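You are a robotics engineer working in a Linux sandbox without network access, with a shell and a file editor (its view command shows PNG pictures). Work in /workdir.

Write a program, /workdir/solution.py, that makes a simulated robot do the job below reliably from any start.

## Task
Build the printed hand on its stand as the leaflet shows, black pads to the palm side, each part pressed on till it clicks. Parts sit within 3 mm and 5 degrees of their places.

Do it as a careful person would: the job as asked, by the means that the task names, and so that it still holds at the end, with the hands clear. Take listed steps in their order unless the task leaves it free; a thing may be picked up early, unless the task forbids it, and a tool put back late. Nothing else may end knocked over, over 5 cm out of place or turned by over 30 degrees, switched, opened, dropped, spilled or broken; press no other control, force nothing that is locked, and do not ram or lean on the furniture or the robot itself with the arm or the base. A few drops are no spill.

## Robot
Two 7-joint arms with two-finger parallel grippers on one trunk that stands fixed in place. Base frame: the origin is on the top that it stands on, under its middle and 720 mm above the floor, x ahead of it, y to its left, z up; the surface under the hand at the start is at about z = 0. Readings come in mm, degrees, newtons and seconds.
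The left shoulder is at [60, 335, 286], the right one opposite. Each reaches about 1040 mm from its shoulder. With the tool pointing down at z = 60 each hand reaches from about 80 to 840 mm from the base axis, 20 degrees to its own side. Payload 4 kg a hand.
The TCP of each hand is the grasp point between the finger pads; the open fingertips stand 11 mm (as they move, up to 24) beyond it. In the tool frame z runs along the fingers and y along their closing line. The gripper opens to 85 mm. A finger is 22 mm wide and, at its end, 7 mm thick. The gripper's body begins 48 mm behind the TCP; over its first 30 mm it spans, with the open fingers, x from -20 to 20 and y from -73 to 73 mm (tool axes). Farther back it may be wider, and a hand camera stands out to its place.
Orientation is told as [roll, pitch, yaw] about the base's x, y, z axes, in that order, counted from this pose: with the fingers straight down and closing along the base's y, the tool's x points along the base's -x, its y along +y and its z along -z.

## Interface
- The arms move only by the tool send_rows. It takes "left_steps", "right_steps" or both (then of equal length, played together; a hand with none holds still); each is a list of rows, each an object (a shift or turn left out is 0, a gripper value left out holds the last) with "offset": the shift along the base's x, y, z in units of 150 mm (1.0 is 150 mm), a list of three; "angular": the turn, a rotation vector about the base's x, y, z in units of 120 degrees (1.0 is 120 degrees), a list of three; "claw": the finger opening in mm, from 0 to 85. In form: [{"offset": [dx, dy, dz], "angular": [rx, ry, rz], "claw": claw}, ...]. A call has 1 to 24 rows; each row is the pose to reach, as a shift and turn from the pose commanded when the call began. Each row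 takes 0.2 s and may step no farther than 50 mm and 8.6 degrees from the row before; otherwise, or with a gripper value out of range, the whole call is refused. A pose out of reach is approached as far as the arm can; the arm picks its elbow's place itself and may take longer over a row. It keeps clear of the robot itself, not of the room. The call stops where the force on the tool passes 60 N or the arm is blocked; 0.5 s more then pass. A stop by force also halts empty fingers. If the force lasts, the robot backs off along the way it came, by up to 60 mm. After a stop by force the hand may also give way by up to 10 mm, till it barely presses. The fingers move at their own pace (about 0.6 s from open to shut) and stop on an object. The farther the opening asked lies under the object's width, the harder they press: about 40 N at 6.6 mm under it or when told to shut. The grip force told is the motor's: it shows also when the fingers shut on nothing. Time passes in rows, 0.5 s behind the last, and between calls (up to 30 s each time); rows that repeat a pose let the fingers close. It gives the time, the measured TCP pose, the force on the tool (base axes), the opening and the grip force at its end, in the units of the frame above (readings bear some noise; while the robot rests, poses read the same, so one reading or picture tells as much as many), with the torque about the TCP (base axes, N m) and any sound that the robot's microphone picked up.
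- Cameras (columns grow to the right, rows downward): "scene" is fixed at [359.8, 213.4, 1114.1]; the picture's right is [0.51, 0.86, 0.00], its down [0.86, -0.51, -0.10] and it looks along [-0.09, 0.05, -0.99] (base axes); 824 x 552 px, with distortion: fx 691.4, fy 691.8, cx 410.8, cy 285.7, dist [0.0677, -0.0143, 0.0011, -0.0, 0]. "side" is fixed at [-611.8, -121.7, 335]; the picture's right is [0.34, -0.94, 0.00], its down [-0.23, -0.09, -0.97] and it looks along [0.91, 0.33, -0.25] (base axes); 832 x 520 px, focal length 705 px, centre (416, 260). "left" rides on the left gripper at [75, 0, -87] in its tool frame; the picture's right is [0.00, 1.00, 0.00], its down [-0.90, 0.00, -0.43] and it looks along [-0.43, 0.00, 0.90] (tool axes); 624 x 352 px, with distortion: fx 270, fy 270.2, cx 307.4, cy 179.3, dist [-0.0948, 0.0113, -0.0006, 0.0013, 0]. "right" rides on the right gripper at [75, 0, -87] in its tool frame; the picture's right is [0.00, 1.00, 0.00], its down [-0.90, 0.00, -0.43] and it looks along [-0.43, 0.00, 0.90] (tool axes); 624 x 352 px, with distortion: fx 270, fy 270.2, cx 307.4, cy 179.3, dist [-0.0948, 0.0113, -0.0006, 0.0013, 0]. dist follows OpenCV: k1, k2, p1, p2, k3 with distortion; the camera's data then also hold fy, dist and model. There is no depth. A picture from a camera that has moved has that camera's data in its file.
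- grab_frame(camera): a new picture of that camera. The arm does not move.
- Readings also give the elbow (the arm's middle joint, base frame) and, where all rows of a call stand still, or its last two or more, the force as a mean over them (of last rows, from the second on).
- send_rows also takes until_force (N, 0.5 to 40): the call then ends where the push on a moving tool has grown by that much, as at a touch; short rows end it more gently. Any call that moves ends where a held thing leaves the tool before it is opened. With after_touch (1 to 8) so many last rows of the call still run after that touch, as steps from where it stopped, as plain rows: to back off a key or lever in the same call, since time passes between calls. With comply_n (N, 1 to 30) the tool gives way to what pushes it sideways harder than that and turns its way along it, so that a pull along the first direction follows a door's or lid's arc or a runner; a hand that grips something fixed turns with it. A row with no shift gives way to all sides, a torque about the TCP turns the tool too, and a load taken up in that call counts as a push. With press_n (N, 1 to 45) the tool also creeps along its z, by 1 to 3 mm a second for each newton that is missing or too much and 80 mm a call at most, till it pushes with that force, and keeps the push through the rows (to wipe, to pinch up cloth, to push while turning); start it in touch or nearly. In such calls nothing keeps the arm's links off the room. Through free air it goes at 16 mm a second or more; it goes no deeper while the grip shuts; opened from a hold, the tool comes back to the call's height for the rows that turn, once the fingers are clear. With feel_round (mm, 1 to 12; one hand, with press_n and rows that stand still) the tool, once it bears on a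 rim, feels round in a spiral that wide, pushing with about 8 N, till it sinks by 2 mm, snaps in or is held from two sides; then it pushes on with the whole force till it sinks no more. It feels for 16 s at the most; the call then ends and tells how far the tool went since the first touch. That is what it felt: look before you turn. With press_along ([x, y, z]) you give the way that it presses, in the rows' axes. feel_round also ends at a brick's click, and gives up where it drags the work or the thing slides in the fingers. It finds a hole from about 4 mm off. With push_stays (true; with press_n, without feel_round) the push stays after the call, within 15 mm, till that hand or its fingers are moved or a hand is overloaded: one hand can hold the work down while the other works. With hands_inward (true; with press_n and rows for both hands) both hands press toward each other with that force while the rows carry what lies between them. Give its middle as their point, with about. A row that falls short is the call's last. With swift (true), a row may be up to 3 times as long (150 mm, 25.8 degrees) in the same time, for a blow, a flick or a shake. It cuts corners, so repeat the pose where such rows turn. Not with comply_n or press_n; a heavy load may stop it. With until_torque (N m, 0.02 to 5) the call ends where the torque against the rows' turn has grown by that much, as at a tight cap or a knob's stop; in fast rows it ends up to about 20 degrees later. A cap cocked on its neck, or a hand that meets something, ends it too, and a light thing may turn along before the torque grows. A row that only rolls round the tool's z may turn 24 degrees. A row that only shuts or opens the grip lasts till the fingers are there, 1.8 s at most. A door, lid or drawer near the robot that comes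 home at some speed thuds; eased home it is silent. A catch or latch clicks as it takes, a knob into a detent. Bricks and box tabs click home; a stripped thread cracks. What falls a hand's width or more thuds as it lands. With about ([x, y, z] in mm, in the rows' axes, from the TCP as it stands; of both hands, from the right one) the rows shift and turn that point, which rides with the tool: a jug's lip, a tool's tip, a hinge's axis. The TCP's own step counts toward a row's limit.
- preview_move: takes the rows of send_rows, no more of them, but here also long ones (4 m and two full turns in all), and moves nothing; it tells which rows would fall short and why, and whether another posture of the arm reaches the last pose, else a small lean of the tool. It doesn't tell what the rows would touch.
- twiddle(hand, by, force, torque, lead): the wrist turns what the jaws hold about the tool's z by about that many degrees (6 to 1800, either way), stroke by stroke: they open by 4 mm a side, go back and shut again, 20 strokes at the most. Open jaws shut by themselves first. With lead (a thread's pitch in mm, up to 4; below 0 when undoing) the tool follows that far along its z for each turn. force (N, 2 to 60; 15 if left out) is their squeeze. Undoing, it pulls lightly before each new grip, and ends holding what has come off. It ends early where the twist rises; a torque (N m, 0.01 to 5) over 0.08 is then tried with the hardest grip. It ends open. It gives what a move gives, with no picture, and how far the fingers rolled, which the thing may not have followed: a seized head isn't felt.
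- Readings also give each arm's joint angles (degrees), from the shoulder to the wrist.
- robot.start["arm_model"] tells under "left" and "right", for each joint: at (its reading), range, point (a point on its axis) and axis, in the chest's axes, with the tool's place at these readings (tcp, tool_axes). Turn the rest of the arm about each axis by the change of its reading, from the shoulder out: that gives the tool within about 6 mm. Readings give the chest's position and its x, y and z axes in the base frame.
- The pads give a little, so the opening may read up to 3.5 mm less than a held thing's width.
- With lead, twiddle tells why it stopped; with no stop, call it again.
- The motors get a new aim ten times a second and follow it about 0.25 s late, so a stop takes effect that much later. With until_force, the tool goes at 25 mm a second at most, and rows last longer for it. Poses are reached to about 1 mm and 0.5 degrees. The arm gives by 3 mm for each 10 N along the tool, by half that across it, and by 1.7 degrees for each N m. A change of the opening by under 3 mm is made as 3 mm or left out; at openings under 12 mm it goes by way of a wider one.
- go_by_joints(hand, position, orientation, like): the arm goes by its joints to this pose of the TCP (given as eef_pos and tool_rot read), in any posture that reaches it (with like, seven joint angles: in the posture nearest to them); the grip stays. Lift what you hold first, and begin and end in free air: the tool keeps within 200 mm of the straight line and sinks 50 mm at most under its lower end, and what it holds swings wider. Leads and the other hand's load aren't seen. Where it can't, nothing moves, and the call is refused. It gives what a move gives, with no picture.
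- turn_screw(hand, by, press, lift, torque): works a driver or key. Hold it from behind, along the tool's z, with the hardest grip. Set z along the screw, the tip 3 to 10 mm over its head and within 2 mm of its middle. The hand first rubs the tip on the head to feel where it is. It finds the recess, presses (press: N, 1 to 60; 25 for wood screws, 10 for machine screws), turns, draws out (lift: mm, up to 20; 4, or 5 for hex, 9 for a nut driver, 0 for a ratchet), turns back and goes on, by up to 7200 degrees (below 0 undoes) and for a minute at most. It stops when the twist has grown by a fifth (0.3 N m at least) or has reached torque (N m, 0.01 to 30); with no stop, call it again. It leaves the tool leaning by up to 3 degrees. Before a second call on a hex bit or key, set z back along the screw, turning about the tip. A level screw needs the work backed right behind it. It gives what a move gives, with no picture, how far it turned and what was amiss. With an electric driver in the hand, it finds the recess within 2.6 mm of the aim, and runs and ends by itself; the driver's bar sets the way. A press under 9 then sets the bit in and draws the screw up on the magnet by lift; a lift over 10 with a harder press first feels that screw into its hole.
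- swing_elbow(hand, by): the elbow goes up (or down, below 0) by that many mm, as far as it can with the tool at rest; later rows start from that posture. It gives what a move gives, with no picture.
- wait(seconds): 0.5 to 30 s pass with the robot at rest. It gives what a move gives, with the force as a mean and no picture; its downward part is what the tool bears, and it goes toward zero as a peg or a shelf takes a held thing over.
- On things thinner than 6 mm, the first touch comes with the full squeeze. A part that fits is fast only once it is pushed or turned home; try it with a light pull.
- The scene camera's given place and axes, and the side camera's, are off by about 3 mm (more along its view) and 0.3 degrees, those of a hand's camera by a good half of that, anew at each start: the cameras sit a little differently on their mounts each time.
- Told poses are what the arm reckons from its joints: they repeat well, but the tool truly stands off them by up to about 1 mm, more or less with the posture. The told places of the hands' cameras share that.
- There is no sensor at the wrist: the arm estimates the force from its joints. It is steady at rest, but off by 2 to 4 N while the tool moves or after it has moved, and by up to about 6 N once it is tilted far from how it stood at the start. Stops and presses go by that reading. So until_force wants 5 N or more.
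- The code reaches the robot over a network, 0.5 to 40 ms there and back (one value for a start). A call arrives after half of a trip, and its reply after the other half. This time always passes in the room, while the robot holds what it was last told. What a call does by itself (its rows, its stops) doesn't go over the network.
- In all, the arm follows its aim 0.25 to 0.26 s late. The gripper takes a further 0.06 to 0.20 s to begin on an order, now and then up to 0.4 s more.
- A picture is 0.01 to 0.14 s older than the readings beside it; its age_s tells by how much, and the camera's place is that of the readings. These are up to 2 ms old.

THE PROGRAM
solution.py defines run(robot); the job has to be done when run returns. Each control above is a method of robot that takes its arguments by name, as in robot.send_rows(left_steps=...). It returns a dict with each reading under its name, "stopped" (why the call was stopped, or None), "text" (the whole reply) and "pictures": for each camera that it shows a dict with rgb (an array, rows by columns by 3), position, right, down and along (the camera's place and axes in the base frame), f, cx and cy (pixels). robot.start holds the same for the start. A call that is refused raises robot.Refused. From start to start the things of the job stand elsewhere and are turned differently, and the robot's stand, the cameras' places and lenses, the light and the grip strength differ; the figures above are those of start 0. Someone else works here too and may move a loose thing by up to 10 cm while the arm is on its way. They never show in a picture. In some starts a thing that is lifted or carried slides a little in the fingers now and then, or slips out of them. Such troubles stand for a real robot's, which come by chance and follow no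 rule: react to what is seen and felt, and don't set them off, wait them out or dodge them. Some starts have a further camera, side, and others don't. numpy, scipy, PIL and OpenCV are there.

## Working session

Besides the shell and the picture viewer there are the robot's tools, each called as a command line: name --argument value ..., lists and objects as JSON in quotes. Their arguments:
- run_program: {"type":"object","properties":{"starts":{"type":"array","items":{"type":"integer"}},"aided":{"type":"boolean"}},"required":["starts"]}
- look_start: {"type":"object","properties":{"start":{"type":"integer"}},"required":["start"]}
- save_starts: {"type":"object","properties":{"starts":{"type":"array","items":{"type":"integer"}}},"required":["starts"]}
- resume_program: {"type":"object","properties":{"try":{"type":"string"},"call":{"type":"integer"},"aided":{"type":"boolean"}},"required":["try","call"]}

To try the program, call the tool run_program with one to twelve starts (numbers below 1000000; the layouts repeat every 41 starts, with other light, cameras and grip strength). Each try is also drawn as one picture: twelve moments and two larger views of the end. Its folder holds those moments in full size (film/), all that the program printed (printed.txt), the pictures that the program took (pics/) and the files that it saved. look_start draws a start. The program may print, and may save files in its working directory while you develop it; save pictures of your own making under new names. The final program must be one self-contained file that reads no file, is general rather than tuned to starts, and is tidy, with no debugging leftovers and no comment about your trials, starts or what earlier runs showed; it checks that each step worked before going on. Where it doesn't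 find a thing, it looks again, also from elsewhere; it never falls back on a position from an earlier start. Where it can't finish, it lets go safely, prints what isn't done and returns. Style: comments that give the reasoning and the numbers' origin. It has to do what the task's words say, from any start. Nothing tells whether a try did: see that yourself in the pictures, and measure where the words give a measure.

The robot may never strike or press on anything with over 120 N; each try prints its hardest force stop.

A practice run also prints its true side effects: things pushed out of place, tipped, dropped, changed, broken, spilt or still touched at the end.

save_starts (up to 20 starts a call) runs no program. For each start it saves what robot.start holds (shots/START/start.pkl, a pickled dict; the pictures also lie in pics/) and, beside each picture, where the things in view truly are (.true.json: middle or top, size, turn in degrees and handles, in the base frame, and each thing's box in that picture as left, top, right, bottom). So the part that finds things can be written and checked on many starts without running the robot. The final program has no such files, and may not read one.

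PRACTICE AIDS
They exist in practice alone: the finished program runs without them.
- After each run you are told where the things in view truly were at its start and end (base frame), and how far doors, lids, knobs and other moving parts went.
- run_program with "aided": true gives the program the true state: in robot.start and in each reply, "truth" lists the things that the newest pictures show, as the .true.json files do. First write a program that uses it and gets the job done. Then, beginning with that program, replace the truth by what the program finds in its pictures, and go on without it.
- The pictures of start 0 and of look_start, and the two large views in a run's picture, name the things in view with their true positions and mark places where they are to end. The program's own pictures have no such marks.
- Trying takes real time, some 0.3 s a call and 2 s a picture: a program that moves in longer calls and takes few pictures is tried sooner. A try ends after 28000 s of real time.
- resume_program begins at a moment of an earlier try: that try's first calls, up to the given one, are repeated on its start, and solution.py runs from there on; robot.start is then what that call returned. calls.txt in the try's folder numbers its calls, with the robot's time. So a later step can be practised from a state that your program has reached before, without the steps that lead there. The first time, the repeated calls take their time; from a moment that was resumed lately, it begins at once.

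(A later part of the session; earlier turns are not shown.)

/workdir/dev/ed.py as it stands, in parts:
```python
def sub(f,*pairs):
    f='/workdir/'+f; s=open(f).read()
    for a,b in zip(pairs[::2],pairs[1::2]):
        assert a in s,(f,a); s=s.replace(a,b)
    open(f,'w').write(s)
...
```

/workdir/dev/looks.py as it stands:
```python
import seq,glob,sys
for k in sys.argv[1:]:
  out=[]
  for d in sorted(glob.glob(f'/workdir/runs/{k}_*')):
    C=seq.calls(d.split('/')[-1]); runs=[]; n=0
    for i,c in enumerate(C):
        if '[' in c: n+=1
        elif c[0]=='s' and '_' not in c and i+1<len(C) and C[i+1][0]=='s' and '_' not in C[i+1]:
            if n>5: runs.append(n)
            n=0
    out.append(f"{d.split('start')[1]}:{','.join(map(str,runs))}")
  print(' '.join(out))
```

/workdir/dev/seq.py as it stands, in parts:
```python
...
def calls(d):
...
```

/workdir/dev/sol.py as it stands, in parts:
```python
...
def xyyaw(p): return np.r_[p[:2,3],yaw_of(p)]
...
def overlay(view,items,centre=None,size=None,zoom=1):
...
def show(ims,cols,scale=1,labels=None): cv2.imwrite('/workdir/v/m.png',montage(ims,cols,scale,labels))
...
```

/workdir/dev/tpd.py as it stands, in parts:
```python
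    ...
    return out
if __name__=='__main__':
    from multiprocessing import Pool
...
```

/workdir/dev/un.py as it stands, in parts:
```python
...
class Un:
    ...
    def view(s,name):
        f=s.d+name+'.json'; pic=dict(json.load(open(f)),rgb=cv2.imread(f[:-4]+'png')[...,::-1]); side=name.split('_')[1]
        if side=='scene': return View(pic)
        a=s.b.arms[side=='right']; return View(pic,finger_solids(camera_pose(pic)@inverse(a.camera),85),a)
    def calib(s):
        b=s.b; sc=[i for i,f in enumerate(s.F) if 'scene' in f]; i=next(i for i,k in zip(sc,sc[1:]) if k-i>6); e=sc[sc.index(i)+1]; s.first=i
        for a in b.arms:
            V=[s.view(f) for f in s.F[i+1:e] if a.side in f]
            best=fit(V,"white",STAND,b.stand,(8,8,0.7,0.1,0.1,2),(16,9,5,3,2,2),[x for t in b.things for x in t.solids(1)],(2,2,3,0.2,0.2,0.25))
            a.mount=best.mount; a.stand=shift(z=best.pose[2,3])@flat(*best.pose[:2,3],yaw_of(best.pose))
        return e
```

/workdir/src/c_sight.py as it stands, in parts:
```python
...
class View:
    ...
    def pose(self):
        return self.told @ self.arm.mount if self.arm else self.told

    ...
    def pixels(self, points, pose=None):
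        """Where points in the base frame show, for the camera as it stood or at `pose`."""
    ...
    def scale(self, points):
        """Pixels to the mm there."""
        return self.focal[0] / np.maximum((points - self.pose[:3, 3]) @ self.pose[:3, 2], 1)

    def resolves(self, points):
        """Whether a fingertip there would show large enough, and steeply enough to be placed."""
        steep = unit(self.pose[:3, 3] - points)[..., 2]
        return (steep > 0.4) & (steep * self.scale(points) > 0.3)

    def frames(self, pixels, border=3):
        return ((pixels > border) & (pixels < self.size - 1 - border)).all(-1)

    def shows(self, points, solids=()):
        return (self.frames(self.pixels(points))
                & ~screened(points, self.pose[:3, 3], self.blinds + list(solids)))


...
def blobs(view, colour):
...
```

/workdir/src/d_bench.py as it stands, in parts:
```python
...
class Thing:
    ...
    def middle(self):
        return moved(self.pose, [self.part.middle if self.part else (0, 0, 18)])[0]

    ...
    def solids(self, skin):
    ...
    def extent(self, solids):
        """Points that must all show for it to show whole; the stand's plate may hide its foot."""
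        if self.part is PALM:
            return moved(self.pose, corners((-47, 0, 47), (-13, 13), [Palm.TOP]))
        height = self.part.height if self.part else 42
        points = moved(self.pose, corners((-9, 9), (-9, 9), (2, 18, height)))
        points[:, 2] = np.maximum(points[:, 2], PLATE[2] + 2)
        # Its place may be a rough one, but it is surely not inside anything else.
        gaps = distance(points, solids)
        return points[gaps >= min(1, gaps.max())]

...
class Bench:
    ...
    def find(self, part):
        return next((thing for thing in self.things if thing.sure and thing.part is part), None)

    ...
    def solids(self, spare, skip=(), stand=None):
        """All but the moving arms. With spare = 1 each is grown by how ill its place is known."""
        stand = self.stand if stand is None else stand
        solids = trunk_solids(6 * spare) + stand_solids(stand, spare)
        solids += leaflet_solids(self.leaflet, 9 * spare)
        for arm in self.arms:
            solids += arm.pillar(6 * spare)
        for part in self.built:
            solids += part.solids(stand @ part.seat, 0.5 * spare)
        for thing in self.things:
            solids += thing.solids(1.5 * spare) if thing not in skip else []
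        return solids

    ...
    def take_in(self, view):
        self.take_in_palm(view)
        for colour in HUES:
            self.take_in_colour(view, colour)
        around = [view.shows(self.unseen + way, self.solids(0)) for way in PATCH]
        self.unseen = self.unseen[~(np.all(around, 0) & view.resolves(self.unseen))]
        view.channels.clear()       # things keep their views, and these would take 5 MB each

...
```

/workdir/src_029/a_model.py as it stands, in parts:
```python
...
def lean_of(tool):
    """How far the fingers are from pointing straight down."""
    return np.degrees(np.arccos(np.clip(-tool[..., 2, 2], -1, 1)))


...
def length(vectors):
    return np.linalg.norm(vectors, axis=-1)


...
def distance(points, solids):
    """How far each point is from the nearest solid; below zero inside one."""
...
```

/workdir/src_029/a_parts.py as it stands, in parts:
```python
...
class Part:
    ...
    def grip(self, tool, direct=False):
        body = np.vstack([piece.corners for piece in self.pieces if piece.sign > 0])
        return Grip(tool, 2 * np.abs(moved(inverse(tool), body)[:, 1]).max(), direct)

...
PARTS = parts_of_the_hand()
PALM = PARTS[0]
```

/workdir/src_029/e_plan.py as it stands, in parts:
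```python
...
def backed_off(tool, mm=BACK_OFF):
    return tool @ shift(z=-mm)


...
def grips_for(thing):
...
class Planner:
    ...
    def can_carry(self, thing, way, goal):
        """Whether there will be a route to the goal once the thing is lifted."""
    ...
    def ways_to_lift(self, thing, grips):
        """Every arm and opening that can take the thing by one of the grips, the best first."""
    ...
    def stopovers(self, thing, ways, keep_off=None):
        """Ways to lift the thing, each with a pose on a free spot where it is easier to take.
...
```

```bash
cd /workdir && cp solution.py dev/solution_030.py && cp -r src src_030 && cd dev && python -c "
import seq
C=seq.calls('030_start28706'); print(len(C)); print(' '.join(C[310:]))
"; python looks.py 030; cat ../src/e_plan.py
```

```text
499
s1 s1 348_s g3 g2 s1 352_l[322,114,172] s3 354_l[323,114,117] s1 s1 g2 g2 359_l[267,-14,331] s1 s2 s2 s3 s2 s2 366_s g4 g4 g3 s1 371_r[507,-296,174] s3 373_r[507,-296,120] s1 s1 g2 s1 378_s g5 s1 381_r[530,-61,312] g4 383_r[490,198,284] g3 385_r[389,310,383] g8 387_r[301,296,296] g4 g2 390_r[134,43,313] g6 g5 393_r[-1,-564,214] g4 396_r[364,-616,206] g3 398_r[584,-292,331] 399_s g5 g4 s1 403_l[160,626,314] g4 405_l[-114,658,152] 406_s 407_s g4 409_l[-84,495,282] g4 411_l[105,475,366] g4 g4 414_l[90,-138,248] g5 g4 g3 418_r[-104,-504,358] g4 420_r[113,-569,250] g4 422_r[591,-370,336] g3 g2 426_r[361,242,363] g2 428_r[416,286,325] 429_s g4 g4 g4 433_l[-93,465,339] g4 g4 436_l[574,408,346] 437_s 438_s g3 440_l[367,436,128] g4 442_l[471,140,172] g7 444_l[284,166,158] g4 446_l[238,164,179] g6 448_l[518,326,362] g6 450_l[182,-190,373] g9 452_l[276,-231,282] g5 g4 g5 457_r[-66,-559,258] 458_s g4 g3 461_r[668,-382,308] g4 g4 464_l[89,567,290] g4 g3 467_l[614,400,270] g4 g5 470_r[150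,-564,310] 471_s 472_s g3 474_r[231,-474,371] g5 g4 477_r[-76,-143,329] g3 g3 480_r[141,151,292] g11 482_r[440,259,268] g5 484_r[303,354,160] g4 g2 g4 g8 490_l[200,535,326] g9 g4 493_r[656,-286,209] g5 495_r[521,-596,129] 496_s g4 498_r[375,-231,272] g6 g7 501_r[288,366,124] g3 503_r[293,269,293] g4 505_r[382,299,208] g3 g5 g3 509_l[665,381,298] 510_s 511_s g3 513_l[487,353,178] g4 515_l[307,156,152] g5 517_l[260,344,178] g9 519_l[387,235,211] g7 521_l[421,304,229] g4 523_l[80,-96,377] g9 525_l[277,-225,230] g4 g4 g4 529_r[-62,-622,306] 530_s g4 g3 533_r[614,-362,388] g4 g2 536_l[107,591,287] 537_s g3
24605:25 24608:25,6 24610:27 24618:26 24619:29,6 24623:25 24626:25 24633:27 24640:28 28706:25
# ------------------------------------------------------------------- planning

BACK_OFF = 55.0     # the hand comes and goes this far along its own axis: more than a link's height
WIDE = 85.0         # fingers wide open, out of their camera's way

Way = namedtuple("Way", "cost arm grip opening")


def backed_off(tool, mm=BACK_OFF):
    return tool @ shift(z=-mm)


def from_above(tool):
    """Whether the fingers close level and lean no more than the hand's body allows."""
    return abs(tool[2, 1]) < 0.2 and lean_of(tool) < 62


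def grips_for(thing):
    part = thing.part
    grips = [grip for grip in part.grips if from_above(thing.pose @ grip.tool)]
    if thing.standing():
        return grips
    # To be fetched out of a corner, a fallen part may be taken any way round, or by its ends.
    level = shift(*thing.middle()) @ flat(yaw=yaw_of(thing.pose @ spin([0, 90, 0])))
    return grips + [part.grip(inverse(thing.pose) @ level @ grip_at(0, 0, yaw, lean))
                    for yaw in range(0, 360, 15) for lean in LEANS]


def raised(tools, floor=2):
    """The tools raised, where need be, till the fingers' lowest corner is at that height."""
    tools = tools.copy()
    tools[..., 2, 3] += np.maximum(floor - moved(tools, SQUARE * (11, 17, 24))[..., 2].min(-1), 0)
    return tools


class Planner:
    """Finds poses and routes that keep the arms, and what they hold, clear of everything."""

    def __init__(self, bench):
        self.bench = bench
        self.rests = {}
        self.trails = {arm.side: [] for arm in bench.arms}      # waypoints that have served lately
        self.tried = []     # part, arm and tool pose of each grip that has been gone for
        self.chance = np.random.default_rng(0)

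    def obstacles(self, arm, skip=None, resting=True):
        """The other arm counts as at rest, since it goes there before this one works."""
        other = self.bench.other(arm)
        joints = self.rests[other][1] if resting else None
        return (self.bench.solids(1, [skip], arm.stand) + wall_solids(self.bench.stand)
                + other.solids(20, joints))

    @staticmethod
    def hand_room(tools, opening, solids):
        balls = gripper_balls(opening)
        places = moved(tools, balls[:, :3])
        return (np.minimum(distance(places, solids), 4 * places[..., 2] - 3 * balls[:, 3])
                - balls[:, 3]).min(-1)

    @staticmethod
    def link_room(arm, joints, solids):
        places, radii = arm.link_balls(joints)
        return (distance(places, solids) - radii).min(-1) - 8

    def room(self, arm, tools, opening, solids, back=0):
        """The least gap round arm and hand at each pose and on the way back from it."""
        room = self.hand_room(tools, opening, solids)
        for mm in np.linspace(0, back, 5)[1:] if back else []:
            free = room > 0
            hand = self.hand_room(backed_off(tools[free], mm), opening, solids)
            room[free] = np.minimum(room[free], hand)
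        for mm in {0, back}:
            free = room > 0
            if free.any():
                joints, good = arm.posture(backed_off(tools[free], mm))
                links = np.where(good, self.link_room(arm, joints, solids), -1)
                room[free] = np.minimum(room[free], links)
        return room

    def room_to_look(self, arm, tools):
        """The same for fingers that may come shut and open only there."""
        solids = self.obstacles(arm)
        return np.min([self.room(arm, tools, WIDE, solids), self.hand_room(tools, 45, solids),
                       self.hand_room(tools, 5, solids)], 0)

    # Routes.

    def choose_rest(self, arm):
        """High up and drawn in, as far from the stand and the other arm as the walls allow."""
        polar = np.array([(arm.outward * bearing, radius, 340.0, 0, 0, 0)
                          for radius in (240, 300) for bearing in range(-50, 71, 10)])
        poses = arm.unpolar(polar)
        solids = wall_solids(self.bench.stand) + trunk_solids(20)
        rooms = self.room(arm, poses, WIDE, solids).reshape(2, -1)
        free = rooms > min(25, rooms.max() - 8)
        # It has to get there, so the first bearing that is blocked ends the choice.
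        blocked = np.maximum.accumulate(~free & np.maximum.accumulate(free, 1), 1)
        merit = arm.outward * polar[:, 0] + 0.1 * polar[:, 1]
        pose = poses[np.argmax(merit + 1000 * (free & ~blocked).ravel())]
        self.rests[arm] = pose, arm.posture(pose[None])[0][0]

    def route(self, arm, goal, solids, refused=(), care=1.0):
        """The quickest clear chain of joint moves to the goal, as poses and postures; or None.

        Rows would let the elbow wander off on long ways, so these go by the joints. Where no
        roomy route is found, it looks for a tighter one (less `care`) among more waypoints.
        """
        ends, trail = np.array([arm.aim, goal]), self.trails[arm.side]
        poses = np.array([*ends, *trail, *self.waypoints(arm, ends, 0 if care == 1 else 250)])
        joints, good = arm.posture(poses)
        good &= self.hand_room(poses, arm.opening, solids) > 3
        good &= self.link_room(arm, joints, solids) > 0
        good[:2], joints[0] = True, arm.joints
        poses, joints, known = poses[good], joints[good], good[:2 + len(trail)].sum()
        turns = np.abs(joints[:, None] - joints).max(2)
        balls = gripper_balls(arm.opening)
        if arm.held:
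            load = arm.held.balls()
            balls = np.vstack([balls, np.c_[moved(arm.hold, load[:, :3]), load[:, 3]]])

        def gaps(tools, postures):
            """The room round the hand, under it, and round the arm."""
            places = moved(tools, balls[:, :3])
            # The bench counts as 50 mm high, since a link may have been moved to anywhere on it.
            return np.transpose([(distance(places, solids) - balls[:, 3]).min(1),
                                 (places[..., 2] - balls[:, 3]).min(1) - 50,
                                 self.link_room(arm, postures, solids)])

        at_ends = np.minimum(gaps(ends, joints[:2]) - 2, 3)
        if at_ends[1, [0, 2]].min() < -4:
            return None
        errors = np.zeros((len(poses), 3))      # of the arm's model, known only at the ends
        errors[:2] = (ends - arm.forward(joints[:2])[0])[:, :3, 3]

        def clear(i, j):
            postures = np.linspace(joints[i], joints[j], int(turns[i, j] / 1.5) + 13)
            tools = arm.forward(postures)[0]
            tools[:, :3, 3] += np.linspace(errors[i], errors[j], len(tools))
            # Near its ends a route may be as tight as they are; elsewhere it keeps 15 mm off.
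            away = length(tools[:, None, :3, 3] - ends[:, :3, 3])[..., None]
            needed = np.minimum((at_ends + 0.1 * care * away).min(1), (15 * care, 6, 5 * care))
            return (gaps(tools, postures) > needed).all()

        costs = turns + 20                  # a stop takes as long as 20 degrees
        if care < 1:
            costs[:known, :known] /= 4      # the way that led into a maze leads out of it again
            costs[costs > 110] = 0          # new ways through one are found in short legs
        for leg in refused:
            costs[np.ix_(*np.abs(leg[:, None] - joints).max(2) < 8)] = 0
        checked = set()
        for _ in range(int(300 / care)):
            before = dijkstra(costs, indices=0, return_predecessors=True)[1]
            if before[1] < 0:
                break
            chain = [1]
            while chain[0]:
                chain.insert(0, before[chain[0]])
            for leg in zip(chain, chain[1:]):
                if leg not in checked and not clear(*leg):
                    costs[leg] = costs[leg[::-1]] = 0
                    break
                checked.add(leg)
            else:
                self.trails[arm.side] = trail[-24:] + list(poses[chain[:-1]])
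                return [(poses[k], joints[k]) for k in chain[1:]]
        return self.route(arm, goal, solids, refused, 0.3) if care == 1 else None

    def can_carry(self, thing, way, goal):
        """Whether there will be a route to the goal once the thing is lifted."""
        solids = self.obstacles(way.arm, thing)
        arm = copy.copy(way.arm)
        arm.aim = backed_off(thing.pose @ way.grip.tool)
        arm.joints, arm.opening = arm.posture(arm.aim[None])[0][0], way.grip.width
        arm.held, arm.hold = thing.part, inverse(way.grip.tool)
        return self.route(arm, goal, solids) is not None

    def waypoints(self, arm, ends, scattered):
        """Poses behind and above both ends and between them, and so many more by chance."""
        first, last = arm.polar(ends)
        points = [arm.polar(backed_off(ends, mm)) for mm in (50, 110)]
        for end, far in ((first, last), (last, first), ((first + last) / 2,) * 2):
            points.append([(end[0], radius, end[2] + rise, *turned)
                           for rise in (45, 110, 200, 290) if end[2] + rise < 480
                           for radius in {end[1], max(end[1] - 90, 240), 280, min(end[1] + 90, 460)}
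                           for turned in {tuple(end[3:]), (far[3], 0, 0)}])
        points.append(np.linspace(first, last, scattered) + self.chance.normal(
            (0, 0, 80, 0, 0, 0), (12, 90, 80, 50, 12, 12), (scattered, 6)))
        return arm.unpolar(np.vstack([each for each in points if len(each)]))

    # Places to look from.

    def viewpoints(self, arm, targets, lowest):
        """Tool poses, drawn by chance, whose camera has one of the targets in its picture."""
        count, draw = 500, self.chance.uniform
        poses = np.tile(np.eye(4), (count, 1, 1))
        pitch = self.chance.choice([0, 0, 0, 15, 30, -15], count)
        poses[:, :3, :3] = Rotation.from_euler("ZY", np.c_[draw(-180, 180, count), -pitch],
                                               degrees=True).as_matrix() @ DOWN[:3, :3]
        cameras = poses @ arm.camera
        rays = np.c_[draw(-0.95, 0.95, count), draw(-0.45, 0.4, count), np.ones(count)]
        rays = (cameras[:, :3, :3] @ rays[..., None])[..., 0]
        targets = targets[self.chance.integers(len(targets), size=count)]
        drop = lowest + 220 * draw(0, 1, count) ** 2 + cameras[:, 2, 3] - targets[:, 2]
        poses[:, :3, 3] = targets + rays * (drop / rays[:, 2])[:, None] - cameras[:, :3, 3]
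        return poses[rays[:, 2] < -0.45]

    def best_views(self, lens, spots, worth, lowest, last_arm):
        """Arms and poses to look from, the best first.

        Each of `spots` is a set of points that must all show; worth(eyes) tells what it would
        bring to see each spot from each eye.
        """
        choices = []
        for arm in self.bench.arms:
            tools = self.viewpoints(arm, np.array([points.mean(0) for points, _ in spots]), lowest)
            cameras = tools @ arm.camera
            gains = worth(cameras[:, :3, 3]).astype(float)
            for k, (points, _) in enumerate(spots):
                hidden = screened(moved(inverse(tools), points).reshape(-1, 3), arm.camera[:3, 3],
                                  finger_solids(np.eye(4), WIDE - 6))
                gains[:, k] *= (lens[arm].frames(lens[arm].pixels(points, cameras), 14).all(1)
                                & ~hidden.reshape(len(tools), -1).any(1))
            effort = np.abs(arm.polar(tools) - arm.polar(arm.aim[None])) @ (5, 1, 1, 2, 3, 3)
            gains /= (1 + effort / 1500 + 0.7 * (arm is not last_arm))[:, None]
            best = np.argsort(-gains.sum(1))[:250]
            best = best[self.room_to_look(arm, tools[best]) > 15][:40]
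            for i in best:
                gain = sum(gains[i, k] for k, (points, solids) in enumerate(spots)
                           if gains[i, k] and not screened(points, cameras[i, :3, 3], solids).any())
                if gain > 0:
                    choices.append((gain, arm, tools[i]))
        return [choice[1:] for choice in sorted(choices, key=lambda choice: -choice[0])]

    # Grips.

    def can_seat(self, arm, part, grip):
        if arm.stand is None or not grip.direct:
            return False
        tool = arm.stand @ part.seat @ grip.tool
        tools = np.array([shift(z=z) @ tool for z in np.linspace(0, part.hover, 4)])
        return (self.room(arm, tools, part.width + 12, self.obstacles(arm)) > 0).all()

    def failures(self, part, arm, tool):
        """How often much the same grip has come to nothing, since the part is still there."""
        changes = [inverse(tool) @ old for *who, old in self.tried if who == [part, arm]]
        return sum(length(each[:3, 3]) < 20 and length(spin_of(each)) < 20 for each in changes)

    def ways_to_lift(self, thing, grips):
        """Every arm and opening that can take the thing by one of the grips, the best first."""
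        ways, plain = [], thing.pose @ np.array([grip.tool for grip in grips])
        aside = backed_off(plain, 13)
        aside[:, 2] = plain[:, 2]
        # Shallower grips, by their cost: at the stand's plate the fingers must stop higher, at a
        # column or the mast they must stop short, and by the stand's block both.
        depths = {0: raised(plain), 65: raised(plain, PLATE[2] + 2), 70: raised(aside),
                  130: raised(backed_off(plain, 7), PLATE[2] + 2)}
        for arm, gap, shallow in itertools.product(self.bench.arms, (17, 10), depths):
            tools, solids = depths[shallow], self.obstacles(arm, thing)
            openings = gap + 1 + 3 * np.round([(grip.width - 1) / 3 for grip in grips])
            for opening in set(openings):
                some = np.flatnonzero(openings == opening)
                rooms = self.room(arm, tools[some], opening, solids, BACK_OFF)
                for k, room in zip(some[rooms > 0], rooms[rooms > 0]):
                    failures = self.failures(thing.part, arm, tools[k])
                    grip = Grip(inverse(thing.pose) @ tools[k], grips[k].width,
                                grips[k].direct and not shallow and not failures)
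                    cost = lean_of(tools[k]) + 25 * max(0, grip.width - thing.part.width - 1) ** 0.5
                    cost += 6 * max(0, 8 - room) + 15 * (gap < 12) + shallow + 150 * failures
                    ways.append(Way(cost, arm, grip, opening))
        return sorted(ways, key=BY_COST)

    def direct_ways(self, thing, last_arm):
        """The ways to lift it that also serve to press it on, with their travel counted in."""
        direct, part = [], thing.part
        # Only on the bench is it sure to stand straight; on a peg it can hang askew.
        if not thing.standing() or thing.pose[2, 3] > 3:
            return direct
        for way in self.ways_to_lift(thing, [grip for grip in part.grips if grip.direct]):
            arm, tool = way.arm, way.grip.tool
            if self.can_seat(arm, part, way.grip):
                stops = np.array([arm.aim, thing.pose @ tool, arm.stand @ part.seat @ tool])
                twists = arm.polar(stops)[:, 3]
                effort = (np.abs(np.diff(twists)).sum() / 20 + 12 * (arm is not last_arm)
                          + np.maximum(np.abs(twists[1:]) - 140, 0).sum())
                direct.append(way._replace(cost=way.cost + effort))
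        return sorted(direct, key=BY_COST)

    def free_spots(self, thing, keep_off):
        """Points on the bench with room round them, the handiest first."""
        bench = self.bench
        spots = bench.grid(35, 20, 70)
        free = distance(spots, bench.solids(1, [thing]))
        effort = length(spots - thing.middle()) + 0.5 * length(spots - bench.stand[:3, 3])
        effort += 6 * np.maximum(80 - free, 0)
        effort += 5 * np.maximum(140 - spots[:, 0], 0)      # better well before the mast
        if keep_off is not None:
            effort += 10 * np.maximum(150 - length(spots - keep_off), 0)
        effort[free < (85 if thing.part is PALM else 35)] = np.inf
        return spots[np.argsort(effort)] * (1, 1, 0)

    def stopovers(self, thing, ways, keep_off=None):
        """Ways to lift the thing, each with a pose on a free spot where it is easier to take.

        It is stood up for a direct grip. A fallen part that the hand can't lean in on far
        enough for that is laid down again, turned so that it can. So is one that is partly
        hidden in a column's foot, since its ends may have been mixed up.
        """
        part, middle = thing.part, thing.middle()
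        nexts = [(arm, grip) for arm, grip in itertools.product(self.bench.arms, part.grips)
                 if grip.direct and lean_of(grip.tool) < 1 and self.can_seat(arm, part, grip)]
        if thing.standing() or min(length(middle - arm.base) for arm in self.bench.arms) > 70:
            yield from self.ways_to_put(thing, ways, np.eye(4), nexts, keep_off)
        if not thing.standing():
            lying = shift(*-middle[:2], -ground_at(self.bench.stand, middle)) @ thing.pose
            nexts = [(arm, grip) for arm, grip in itertools.product(self.bench.arms, part.grips)
                     if from_above(lying @ grip.tool) and abs(lean_of(grip.tool) - 45) < 1]
            yield from self.ways_to_put(thing, ways, lying, nexts, keep_off)

    def ways_to_put(self, thing, ways, attitude, nexts, keep_off):
        """Ways and poses to put the thing down in that attitude for one of the next grips."""
        def cost(way):
            leans = lean_of(np.array([thing.pose, attitude]) @ way.grip.tool)
            return way.cost + leans.max() - leans[0]

        ways = sorted((way for way in ways if from_above(attitude @ way.grip.tool)), key=cost)[:16]
        spots = self.free_spots(thing, keep_off)
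        for batch in (spots[:25], spots[25:100:2], spots[100:300:4]) if ways else ():
            poses = np.array([flat(x, y, yaw) for x, y, _ in batch for yaw in range(0, 360, 30)])
            poses, handy = poses @ attitude, np.zeros(len(poses), bool)
            for arm, grip in nexts:
                # A spot must still serve when the part ends up a little off it.
                inward = shift(*15 * unit(arm.base - batch.mean(0)))
                handy |= np.all([self.room(arm, raised(off @ poses @ grip.tool), grip.width + 17,
                                           self.obstacles(arm, thing), BACK_OFF) > 5
                                 for off in (np.eye(4), inward)], 0)
            for way in ways if handy.any() else ():
                arm, tools = way.arm, raised(poses[handy] @ way.grip.tool)
                rooms = self.room(arm, tools, way.opening, self.obstacles(arm, thing), BACK_OFF)
                change = arm.polar(tools) - arm.polar((thing.pose @ way.grip.tool)[None])
                costs = np.abs(change) @ (6, 1, 0, 2, 4, 4) + 20 * np.maximum(6 - rooms, 0)
                if rooms.max() > 0:
                    yield way, poses[handy][np.where(rooms > 0, costs, np.inf).argmin()]
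```

View /workdir/runs/030_start28706/film.png

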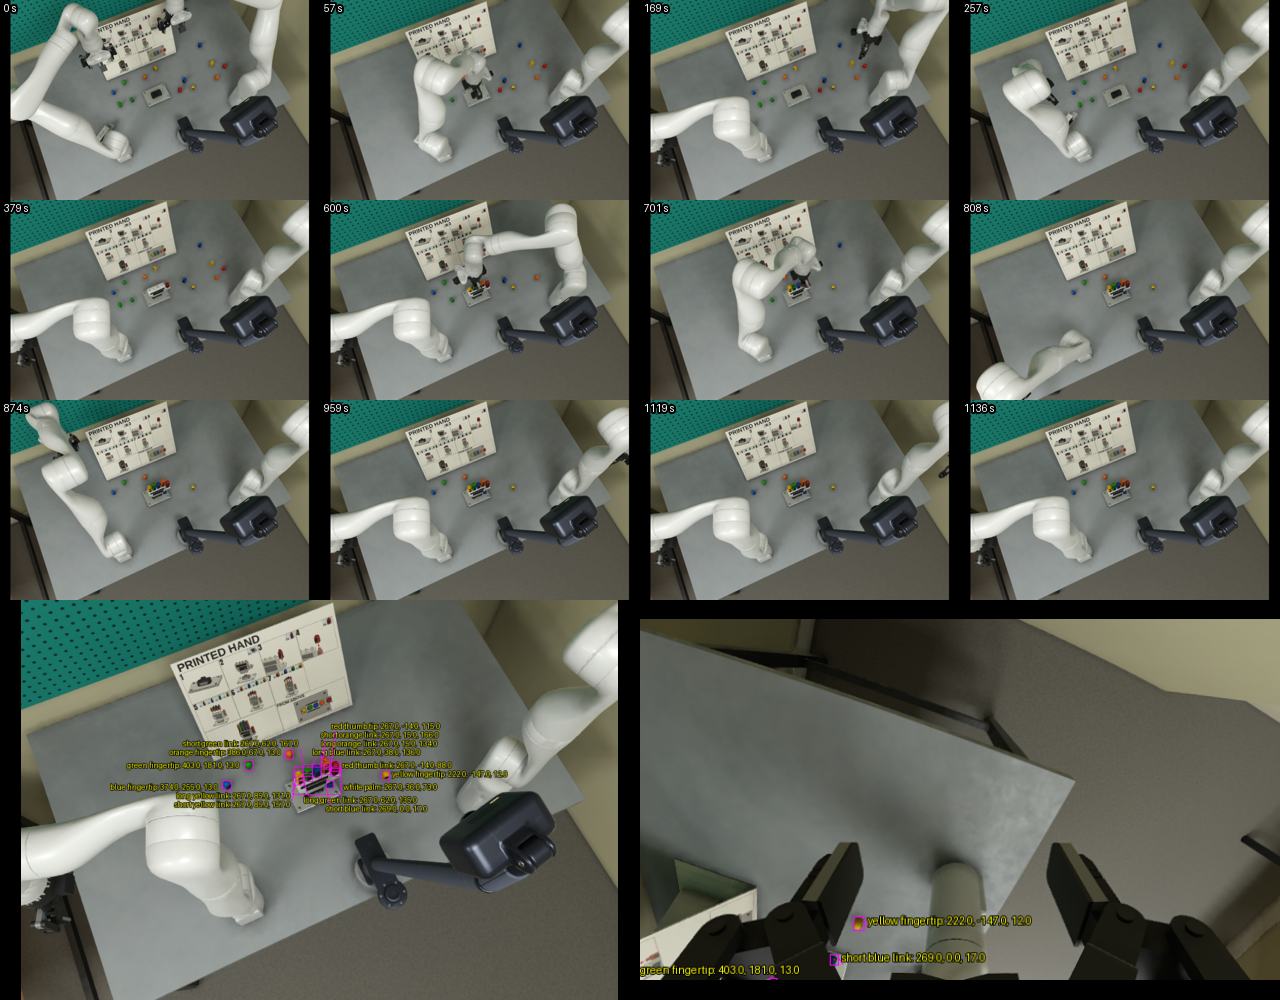

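```bash
cd /workdir/dev && export OMP_NUM_THREADS=1 OPENBLAS_NUM_THREADS=1 && cat > t06g.py <<'E'
from un import *
u=Un('030_start28706'); e=u.calib(); b=u.b; P=BYNAME['short blue link']
b.built=PARTS[:PARTS.index(P)]; b.things=[t for t in b.things if t.part not in b.built+[P]]
at=np.array([269.,0,17]); S=b.solids(0); ims=[];L=[]
if __name__=='__main__':
  for f in u.F:
    if int(f[:3])<378: continue
    v=u.view(f); b.take_in(v)
    B=[bl for bl in blobs(v,'blue') if length(bl.pixel-v.pixels([at])[0])/v.scale(at)<22]
    if v.frames(v.pixels([at]))[0] and ('scene' not in f or not ims):
        print(f,v.shows([at],S),v.resolves(at),[round(bl.area/v.scale(at)**2) for bl in B],[(t.middle().round().tolist(),len(t.eyes)) for t in b.things if not t.sure])
        v.rgb=v.rgb*1.4; ims.append(overlay(v,[],at,100,2)); L.append(f)
  show(ims[:24],6,1,L[:24])
E
python t06g.py; sed -n 1,222p ../src/a_model.py | grep -n "PLATE\|SEAT_HEIGHT\|def stand_solids" -A1 | head -50
```

```text
378_scene [False] True [211] []
381_right [ True] True [276] []
383_right [False] True [267] []
385_right [False] True [117] []
393_right [False] False [] []
396_right [False] False [399] []
398_right [False] True [234] []
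403_left [False] False [] []
411_left [False] True [175] []
414_left [ True] True [545] []
418_right [False] False [] []
422_right [False] True [431] []
426_right [False] True [91] []
428_right [False] True [] []
433_left [False] True [252] []
436_left [False] False [160] []
440_left [False] False [] []
442_left [False] True [327] []
450_left [False] True [231] []
477_right [False] True [] []
480_right [False] True [289] []
482_right [False] True [197] []
495_right [ True] False [528] [([735.0, -348.0, 18.0], 0)]
498_right [ True] True [462] [([735.0, -348.0, 18.0], 0)]
503_right [False] True [] [([735.0, -348.0, 18.0], 0)]
523_left [ True] True [324] [([735.0, -348.0, 18.0], 0)]
529_right [False] False [] [([735.0, -348.0, 18.0], 0)]
536_left [False] False [] []
162:PLATE = np.array([65, 45, 8])       # a top corner of the stand's plate
163:SEAT_HEIGHT = 26.0                  # top of its black block
164-# The leaflet's sloping board, told from the middle of the ground that it stands on.
--
176:def stand_solids(stand, skin):
177-    """The plate, the block and its peg."""
178:    return [box(stand, PLATE * (-1, -1, 0), PLATE, skin),
179:            box(stand, (-30, -18, 0), (30, 18, SEAT_HEIGHT), skin),
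180-            box(stand, (-11, -7, 0), (11, 7, 41), skin)]
--
185:    return PLATE[2] * (np.abs(moved(inverse(stand), [point])[0, :2]) < PLATE[:2]).all()
186-
```

View /workdir/v/m.png

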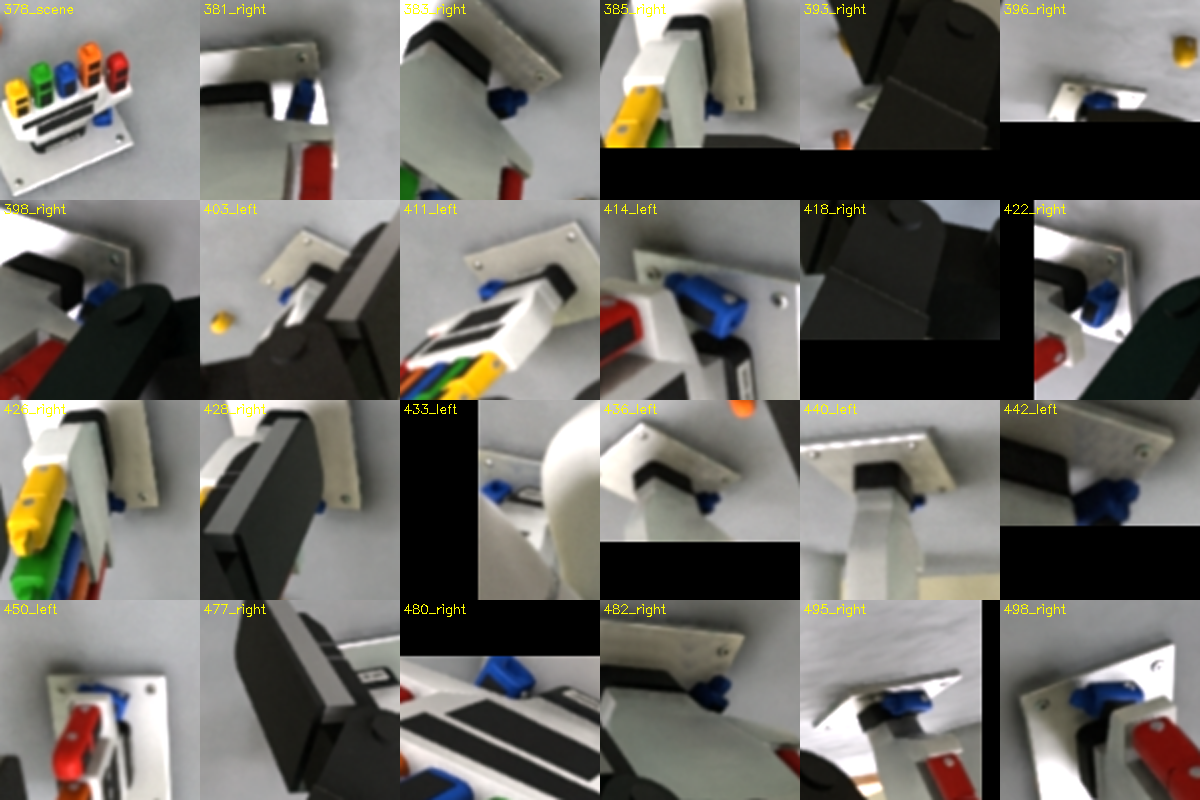

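```bash
cd /workdir/dev && export OMP_NUM_THREADS=1 OPENBLAS_NUM_THREADS=1 && python - <<'E'
from ed import *
sub('src/d_bench.py','''        for part in self.built:
            known += part.solids(self.stand @ part.seat, 8)
''','''        for part in set(self.built) - {PALM}:
            known += part.solids(self.stand @ part.seat, 8 * (part.colour == colour))
''')
E
cat > t06h.py <<'E'
from t06g import *
for f in u.F:
    if int(f[:3])<378: continue
    v=u.view(f); b.take_in(v); T=[t for t in b.things if not t.sure or t.part is P]
    s=str([(t.part and t.part.name,t.middle().round().tolist(),len(t.eyes),t.sights,t.sure) for t in T])
    if s not in L: print(f,s); L.append(s)
    if b.find(P): break
t=T[0]; pl=u.j.plan; print(six(t.pose))
W=pl.ways_to_lift(t,grips_for(t)); print(len(W),[(round(w.cost),w.arm.side,round(lean_of(t.pose@w.grip.tool)),round(w.grip.width)) for w in W[:6]])
print(next(((w.cost,xyyaw(p)) for w,p in pl.stopovers(t,W) if pl.can_carry(t,w,backed_off(p@w.grip.tool))),None))
E
python t06h.py; cat drop.py near.py | head -70
```

```text
378_scene [(None, [251.0, 6.0, 18.0], 0, 0, False)]
381_right [(None, [251.0, 6.0, 18.0], 0, 0, False), (None, [271.0, -2.0, 18.0], 0, 0, False)]
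493_right [(None, [251.0, 6.0, 18.0], 0, 0, False), (None, [271.0, -2.0, 18.0], 0, 0, False), (None, [735.0, -348.0, 18.0], 0, 0, False)]
[250.98   6.17   0.     0.     0.     0.  ]
# ---- forced drops (practice only)
_carry=Job.carry; _dropped=set()
def _carry2(j,arm,pose):
    g=np.random.default_rng(_S.n); part=arm.held
    if _S.tag=='press_on' and part not in _dropped and (part is PALM)==_PALM and (_PALM or g.uniform()<0.45):
        _dropped.add(part); goal=pose@inverse(arm.hold)
        if g.uniform()<0.2 and not _PALM: _carry(j,arm,pose); arm.move(arm.line(shift(z=-g.uniform(0,45))@pose@inverse(arm.hold)))
        else:
            route=j.plan.route(arm,goal,j.plan.obstacles(arm,resting=False)); k=g.integers(len(route))
            for p,q in route[:k]: arm.swing(p,q)
            q=arm.joints+g.uniform(0.1,0.85)*(route[k][1]-arm.joints); arm.swing(arm.forward(q[None])[0][0]@spin([0,g.uniform(-8,8),0]),q)
        arm.fingers(part.width+10); arm.fingers(0); _p('DROPPED',part.name,arm.pose[:3,3]); raise Setback('dropped')
    _carry(j,arm,pose)
Job.carry=_carry2
_survey=Job.survey
def _survey2(j,part):
    try: return _survey(j,part)
    except Setback as e:
        if 'to be found' in str(e): raise RuntimeError(e)
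        raise
Job.survey=_survey2
_add=Job.add
def _add2(j,part):
    if _PALM and part is not PALM: raise RuntimeError('enough')
    _add(j,part)
Job.add=_add2
from fake import *
def case(seed):
    g=np.random.default_rng(seed); n=seed%41; r=Fake(n); j=FJob(r); j.n=n; j.log=['']; j.bench.look=lambda *a:None
    j.get_bearings(); b=j.bench; k=g.integers(1,15); part=PARTS[k]; b.built=PARTS[:k]
    b.things=[t for t in b.things if t.part not in PARTS[:k+1]]
    S=b.solids(0); del S[5]
    while True:
        kind=g.integers(3); o=[b.arms[0].base,b.arms[1].base,np.zeros(3)][kind]
        to=b.stand[:3,3]*g.uniform(0.3,1)+g.normal(0,150,3)*(1,1,0)-o; u=unit(to*(1,1,0))
        roll=g.integers(8)*45; yaw=g.uniform(0,360) if g.uniform()<.5 else np.degrees(np.arctan2(u[1],u[0]))+g.normal(0,20)+180*g.integers(2)
        for rad in np.arange(45,140,1.):
            c=o+u*rad; c[2]=HALF+1.7*(roll%90>0)
            P=shift(*c)@flat(yaw=yaw)@spin([90,0,0])@flat(yaw=roll)@shift(*-part.middle)
            ax=moved(P,[(0,0,z) for z in np.linspace(9,part.top-9,5)])
            if distance(ax,S).min()>8.5: break
        else: continue
        a=moved(inverse(b.stand),[c])[0,:2]
        if (a>TABLE_LOW+10).all() and (a<TABLE_HIGH-10).all(): break
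    b.things.append(Thing(part.colour,P,part))
    return j,part,f"{seed} {part.name} {'LRM'[kind]} dir{np.degrees(np.arctan2(u[1],u[0])):.0f} r{rad:.0f} ax{np.degrees(np.arccos(abs(P[:3,2]@u))):.0f}"
def one(seed):
    t0=time.time(); j,part,text=case(seed); b=j.bench
    try:
        for i in range(6):
            j.add(part)
            if part in b.built: break
    except (Setback,AssertionError) as e: j.log.append(repr(e)[-30:])
    return part in b.built,f'{text} cpu{time.time()-t0:.0f} '+' '.join(j.log)
if __name__=='__main__':
    from multiprocessing import Pool
    for ok,l in Pool(2).imap(one,[int(a) for a in sys.argv[1:]]): print('ok' if ok else 'FAIL',l[:130],flush=True)Traceback (most recent call last):
  File "/workdir/dev/t06h.py", line 9, in <module>
    W=pl.ways_to_lift(t,grips_for(t)); print(len(W),[(round(w.cost),w.arm.side,round(lean_of(t.pose@w.grip.tool)),round(w.grip.width)) for w in W[:6]])
                        ~~~~~~~~~^^^
  File "/workdir/src/e_plan.py", line 20, in grips_for
    grips = [grip for grip in part.grips if from_above(thing.pose @ grip.tool)]
                              ^^^^^^^^^^
AttributeError: 'NoneType' object has no attribute 'grips'
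```

```bash
cd /workdir/dev && export OMP_NUM_THREADS=1 OPENBLAS_NUM_THREADS=1 && python - <<'E'
from ed import *
sub('src/d_bench.py','''        # Its place may be a rough one, but it is surely not inside anything else.
        gaps = distance(points, solids)
''','''        # Its place and height may be rough, but it is surely not inside anything else, nor does
        # it reach up to the palm if it has rolled under that.
        gaps = np.minimum(distance(points, solids), distance(points * (1, 1, 1.4), solids))
''')
E
python t06h.py; cat fake.py lie.py; cat hook.py | head -80
```

```text
378_scene [(None, [251.0, 6.0, 18.0], 0, 0, False)]
381_right [(None, [251.0, 6.0, 18.0], 0, 0, False), (None, [271.0, -2.0, 18.0], 0, 0, False)]
414_left [('short blue link', [268.0, 0.0, 18.0], 1, 1, False)]
493_right [('short blue link', [268.0, 0.0, 18.0], 1, 1, False), (None, [735.0, -348.0, 18.0], 0, 0, False)]
[252.16   6.49  17.5  -57.4   85.19 -85.19]
35 [(246, 'left', 45, 37), (249, 'right', 45, 37), (255, 'right', 58, 37), (262, 'left', 58, 42), (266, 'left', 45, 40), (268, 'left', 45, 40)]
(np.float64(246.25089966702384), array([ 242.05,  -56.49, -142.06]))
"""kinematic fake robot + fake perception, to try the planner on all layouts"""
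import sol
from sol import *
STANDS=json.load(open('/workdir/dev/stands.json'))
class Fake:
    class Refused(Exception): pass
    def __init__(s,n):
        s.start=start(n); s.a={h:Arm(s,h) for h in('left','right')}; s.clock=0; s.joints=0
    def reply(s):
        r={'stopped':None}
        for h,a in s.a.items():
            r[h+'_eef_pos']=a.pose[:3,3].copy(); r[h+'_tool_rot']=Rotation.from_matrix((a.pose@DOWN)[:3,:3]).as_euler('xyz',degrees=True); r[h+'_joint angles']=a.joints; r[h+'_grip_width']=a.opening
        return r
    def send_rows(s,left_steps=None,right_steps=None,**kw):
        a=s.a['left' if left_steps else 'right']; p0=a.pose
        for r in left_steps or right_steps:
            p=spin(np.array(r['angular'])*120)@p0; p[:3,3]=p0[:3,3]+np.array(r['offset'])*150
            assert length((p-a.pose)[:3,3])<50 and length(spin_of(p@inverse(a.pose)))<8.6,(length((p-a.pose)[:3,3]),length(spin_of(p@inverse(a.pose))))
            a.pose=p; a.joints=a.follow(a.joints[None],p[None])[0][0]; s.clock+=.2
            if 'claw' in r: a.opening=r['claw'] or s.width
        s.clock+=.5
        r=s.reply()
        if 'press_n' in kw: r['heard']='snap'
        return r
    def go_by_joints(s,hand,like,position,orientation):
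        a=s.a[hand]; s.clock+=.8+np.abs(a.joints-like).max()/20; a.joints=np.array(like); s.joints+=1
        a.pose=shift(*position); a.pose[:3,:3]=Rotation.from_euler('xyz',orientation,degrees=True).as_matrix()@DOWN[:3,:3]; return s.reply()
class FJob(Job):
    def get_bearings(s):
        b=s.bench; x,y,a=STANDS[str(s.n%41)]; b.stand=flat(x,y,round(a/45)*45); T=truth(s.n); b.leaflet=flat(*T['leaflet']['centre'][:2],T['leaflet']['yaw'])
        for n,p in BYNAME.items():
            if n in T:
                t=Thing(p.colour,tpose(T[n]),p); t.sure=True; b.things.append(t)
        for arm in b.arms:
            arm.stand=b.stand; arm.move(arm.line(shift(z=max(0,350-arm.aim[2,3]))@arm.aim),WIDE); s.plan.choose_rest(arm)
        for arm in sorted(b.arms,key=lambda arm:-arm.aim[1,3]*np.sign(arm.base[1])): s.rest(arm)
    def survey(s,part):
        for t in s.bench.things: t.sure=True
        s.bench.robot.width=part.width
        return s.bench.find(part)
    def add(s,part):
        if not s.survey(part): s.bench.built.append(part); s.log.append('?'); return
        Job.add(s,part)
    def recover(s): raise RuntimeError
    def recheck(s,*a): pass
    def measure_hold(s,*a): return 0
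    def sits(s,*a): return True
    def travel(s,*a,**k):
        r=Job.travel(s,*a,**k)
        if not r: s.log[-1]+='!'
        return r
    def lift(s,t,w):
        s.bench.robot.width=w.grip.width
        s.log.append(w.arm.side[0]+('%d'%round(lean_of(w.grip.tool)) if lean_of(w.grip.tool)>1 else '')+('s' if w.grip.width>t.part.width+1 else '')+('' if w.cost<106 else '(%d)'%w.cost)); return Job.lift(s,t,w)
    def set_down(s,*a): s.log[-1]+='>'; Job.set_down(s,*a)
def go(n):
    r=Fake(n); j=FJob(r); j.n=n; j.log=['']; j.bench.look=lambda *a:None; t=time.time()
    sol.print=lambda *a:j.log.append(str(a[0])) if str(a[0]) not in j.log else None
    try: j.work()
    except (Setback,RuntimeError,AssertionError) as e: j.log.append(repr(e))
    return f'{n} built {len(j.bench.built)} t={r.clock:.0f} J{r.joints} cpu={time.time()-t:.0f} '+' '.join(x for x in j.log if len(x)>1)[:170]
if __name__=='__main__':
    from multiprocessing import Pool
    for l in Pool(2).imap(go,[int(a) for a in sys.argv[1:]] or range(41)): print(l,flush=True)
_touch=Arm.touch
Arm.touch=lambda a,goal,force,step=5:_touch(a,shift(z=12)@goal if (force,step)==(6,5) else goal,force,step)
from fake import *
def one(seed):
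    g=np.random.default_rng(seed); n=seed%41; r=Fake(n); j=FJob(r); j.n=n; j.log=['']; j.bench.look=lambda *a:None; t0=time.time()
    j.get_bearings(); b=j.bench; k=g.integers(1,15); part=PARTS[k]; b.built=PARTS[:k]
    old=b.find(part); src=old.middle() if old else b.stand[:3,3]
    b.things=[t for t in b.things if t.part not in PARTS[:k+1]]
    S=b.solids(0); del S[5]
    while True:
        c=src+g.uniform()*(b.stand[:3,3]-src)+g.normal(0,70,3); c[2]=HALF+ground_at(b.stand,c); roll=g.integers(8)*45; c[2]+=1.7*(roll%90>0)
        P=shift(*c)@flat(yaw=g.uniform(0,360))@spin([90,0,0])@flat(yaw=roll)@shift(*-part.middle)
        ax=moved(P,[(0,0,z) for z in np.linspace(6,part.top-4,5)]); a=moved(inverse(b.stand),[c])[0,:2]
        if distance(ax,S).min()>10 and (c[2]>14 or distance(ax*(1,1,.5),b.solids(0)).min()>9) and (a>TABLE_LOW+10).all() and (a<TABLE_HIGH).all(): break
    b.things.append(Thing(part.colour,P,part)); gap=distance(ax*(1,1,.5),b.solids(0,b.things[-1:])).min()
    try:
        for i in range(6):
            j.add(part)
            if part in b.built: break
    except (Setback,AssertionError) as e: j.log.append(repr(e)[-30:])
    return part in b.built,f'{seed} {part.name} {c.round()} st{a.round()} gap{gap:.0f} cpu{time.time()-t0:.0f} '+' '.join(j.log)
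if __name__=='__main__':
    from multiprocessing import Pool
    for ok,l in Pool(2).imap(one,[int(a) for a in sys.argv[1:]]): print('ok' if ok else 'FAIL',l[:150],flush=True)
# ---- development hook
import pickle, sys, time, traceback
np.set_printoptions(suppress=True,precision=1,linewidth=200)
_TN={'palm':'white palm','thumb link':'red thumb link','thumb tip':'red thumb tip'}
class _Spy:
    def __init__(s,r):
        s._r=r; s.start=r.start; s.Refused=r.Refused; s.n=0; s.log=[]; s.T={}; s.tag=''; s.clock=0; s._note(r.start); s.extra={}
    def _note(s,r):
        for t in r.get('truth') or []: s.T[t['name']]=t
        s.clock=r.get('clock',s.clock)
    def __getattr__(s,name):
        f=getattr(s._r,name)
        def call(**k):
            s.n+=1
            try: r=f(**k)
            except s.Refused as e:
                _p('REFUSED',name,e,k if name=='go_by_joints' else ''); s.log.append((s.n,name,k,str(e),s.tag,{})); raise
            s._note(r); c={a:b for a,b in r.items() if a not in('pictures','text')}; c['T']=dict(s.T)
            if name=='grab_frame': c['cam']={a:b for a,b in r['pictures'][k['camera']].items() if a!='rgb'}
            s.log.append((s.n,name,k,c,s.tag,{a.side:(a.pose,a.mount,a.stand,a.hold,a.held and a.held.name,a.opening) for a in _J.bench.arms}))
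            odd={a:b for a,b in c.items() if b is not None and not a.startswith(('left_','right_','chest','clock','truth','stopped in','T','cam','taken','left joints','right joints'))}
            odd.pop('stops so far',0)
            if odd and 'as much as' not in str(odd) and 'it sank' not in str(odd): _p('  reply',name,str(odd).replace('; the commanded pose is now the measured one','')[:230])
            return r
        return call
def _p(*a): print(f'[{_S.n} {_S.clock:.0f}]',*a,file=_out,flush=True)
def _err(part,pose):
    t=_S.T.get(_TN.get(part.name,part.name))
    if not t: return ''
    c=moved(pose,[(14.3*(part is PALM),0,part.height/2)])[0]
    return f"err{(c-t['centre'])@pose[:3,:3]} yaw{wrap(yaw_of(pose)-t['yaw']):.0f} tilt{np.degrees(np.arccos(min(1,pose[2,2]))):.0f}/{t['tilt']}"
def _wrap(cls,name,after):
    f=getattr(cls,name)
    def g(self,*a,**k):
        old=_S.tag; _S.tag=name
        try: r=f(self,*a,**k)
        except Setback as e:
            if name in('add','get_bearings','empty_hands'): _p('SETBACK',e)
            raise
        finally: _S.tag=old
        m=after(self,r,*a)
        if m: _p(name,m)
        return r
    setattr(cls,name,g)
def _six(p): return np.r_[p[:3,3],spin_of(p)]
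_fit=fit
def fit(*a,**k):
    global _F
    _F=_fit(*a,**k); return _F
def _things(j): return ' '.join(t.colour[0]+(str(t.part.step) if t.part else '')+'?%d,%d'%tuple(t.pose[:2,3]) for t in j.bench.things if not t.sure)+f' sure {sum(t.sure for t in j.bench.things)}+{len(j.bench.built)}'
def _surv(j,r,part):
    if part is PALM:
        for t in j.bench.things:
            if t.sure: _p('   ',t.part.name,_err(t.part,t.pose),len(t.eyes))
    return part.name+' '+_things(j)
_wrap(Job,'calibrate',lambda j,r,arm,*a:f"{arm.side} mount {_six(arm.mount).round(2).tolist()} stand {_six(arm.stand).round(2).tolist()} leaflet {_six(inverse(flat(*_S.T['leaflet']['centre'][:2],_S.T['leaflet']['yaw']))@j.bench.leaflet) if 'leaflet' in _S.T else ''} {_things(j)}")
_wrap(Job,'survey',_surv)
_wrap(Job,'inspect',lambda j,r,*a:f'{r} {j.busy and j.busy.side} '+_things(j))
_wrap(Job,'search',lambda j,r,*a:f'{r} {len(j.bench.unseen)} '+_things(j))
_wrap(Job,'recheck',lambda j,r,arm,t:f'{_err(t.part,t.pose)} {_F[2]:.2f}')
_wrap(Job,'measure_hold',lambda j,r,arm:f'{_err(arm.held,arm.pose@arm.hold)} {_F[2]:.2f} change {_six(inverse(_S.log[-1][5][arm.side][3])@arm.hold)[[0,2,4]]} w{arm.opening}')
_wrap(Job,'lift',lambda j,r,t,w:f'{r} {t.part.name} {w.arm.side} lean{lean_of(w.grip.tool):.0f}/{lean_of(w.arm.pose):.0f} wid{w.grip.width:.0f} open{w.opening} cost{w.cost:.0f} w{w.arm.opening}')
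_wrap(Job,'set_down',lambda j,r,*a:_things(j))
_wrap(Job,'press_on',lambda j,r,arm:f'{j.bench.built[-1].name} {_err(j.bench.built[-1],arm.stand@j.bench.built[-1].seat)}')
_wrap(Job,'add',lambda *a:None); _wrap(Job,'empty_hands',lambda *a:None)
def _at(a,r,*x):
    if a.held and _S.tag=='press_on' and r is not False: return f"{str(r)[-5:] if len(str(r))<9 else 'FEEL'} at {(inverse(a.stand@a.held.seat)@a.pose@a.hold)[:3,3]} F{_S.log[-1][3][a.side+'_wrist_force']}"
_wrap(Arm,'touch',_at); _wrap(Arm,'press',_at)
_run=run
def run(robot):
    global _S,_J,_out,Job
    _out=open('out.txt','w'); _S=_Spy(robot); _J=Job(_S); t=time.time()
    try:
        Job=lambda r:_J; _run(_S)
    except BaseException as e: traceback.print_exc(file=_out); print('CRASH',repr(e))
    print('built',len(_J.bench.built),'clock',_S.clock,'real',round(time.time()-t),'cpu',round(time.process_time()))
    pickle.dump(_S.log,open('log.pkl','wb')); pickle.dump({k:v for k,v in robot.start.items()},open('start.pkl','wb')); _out.close()
```

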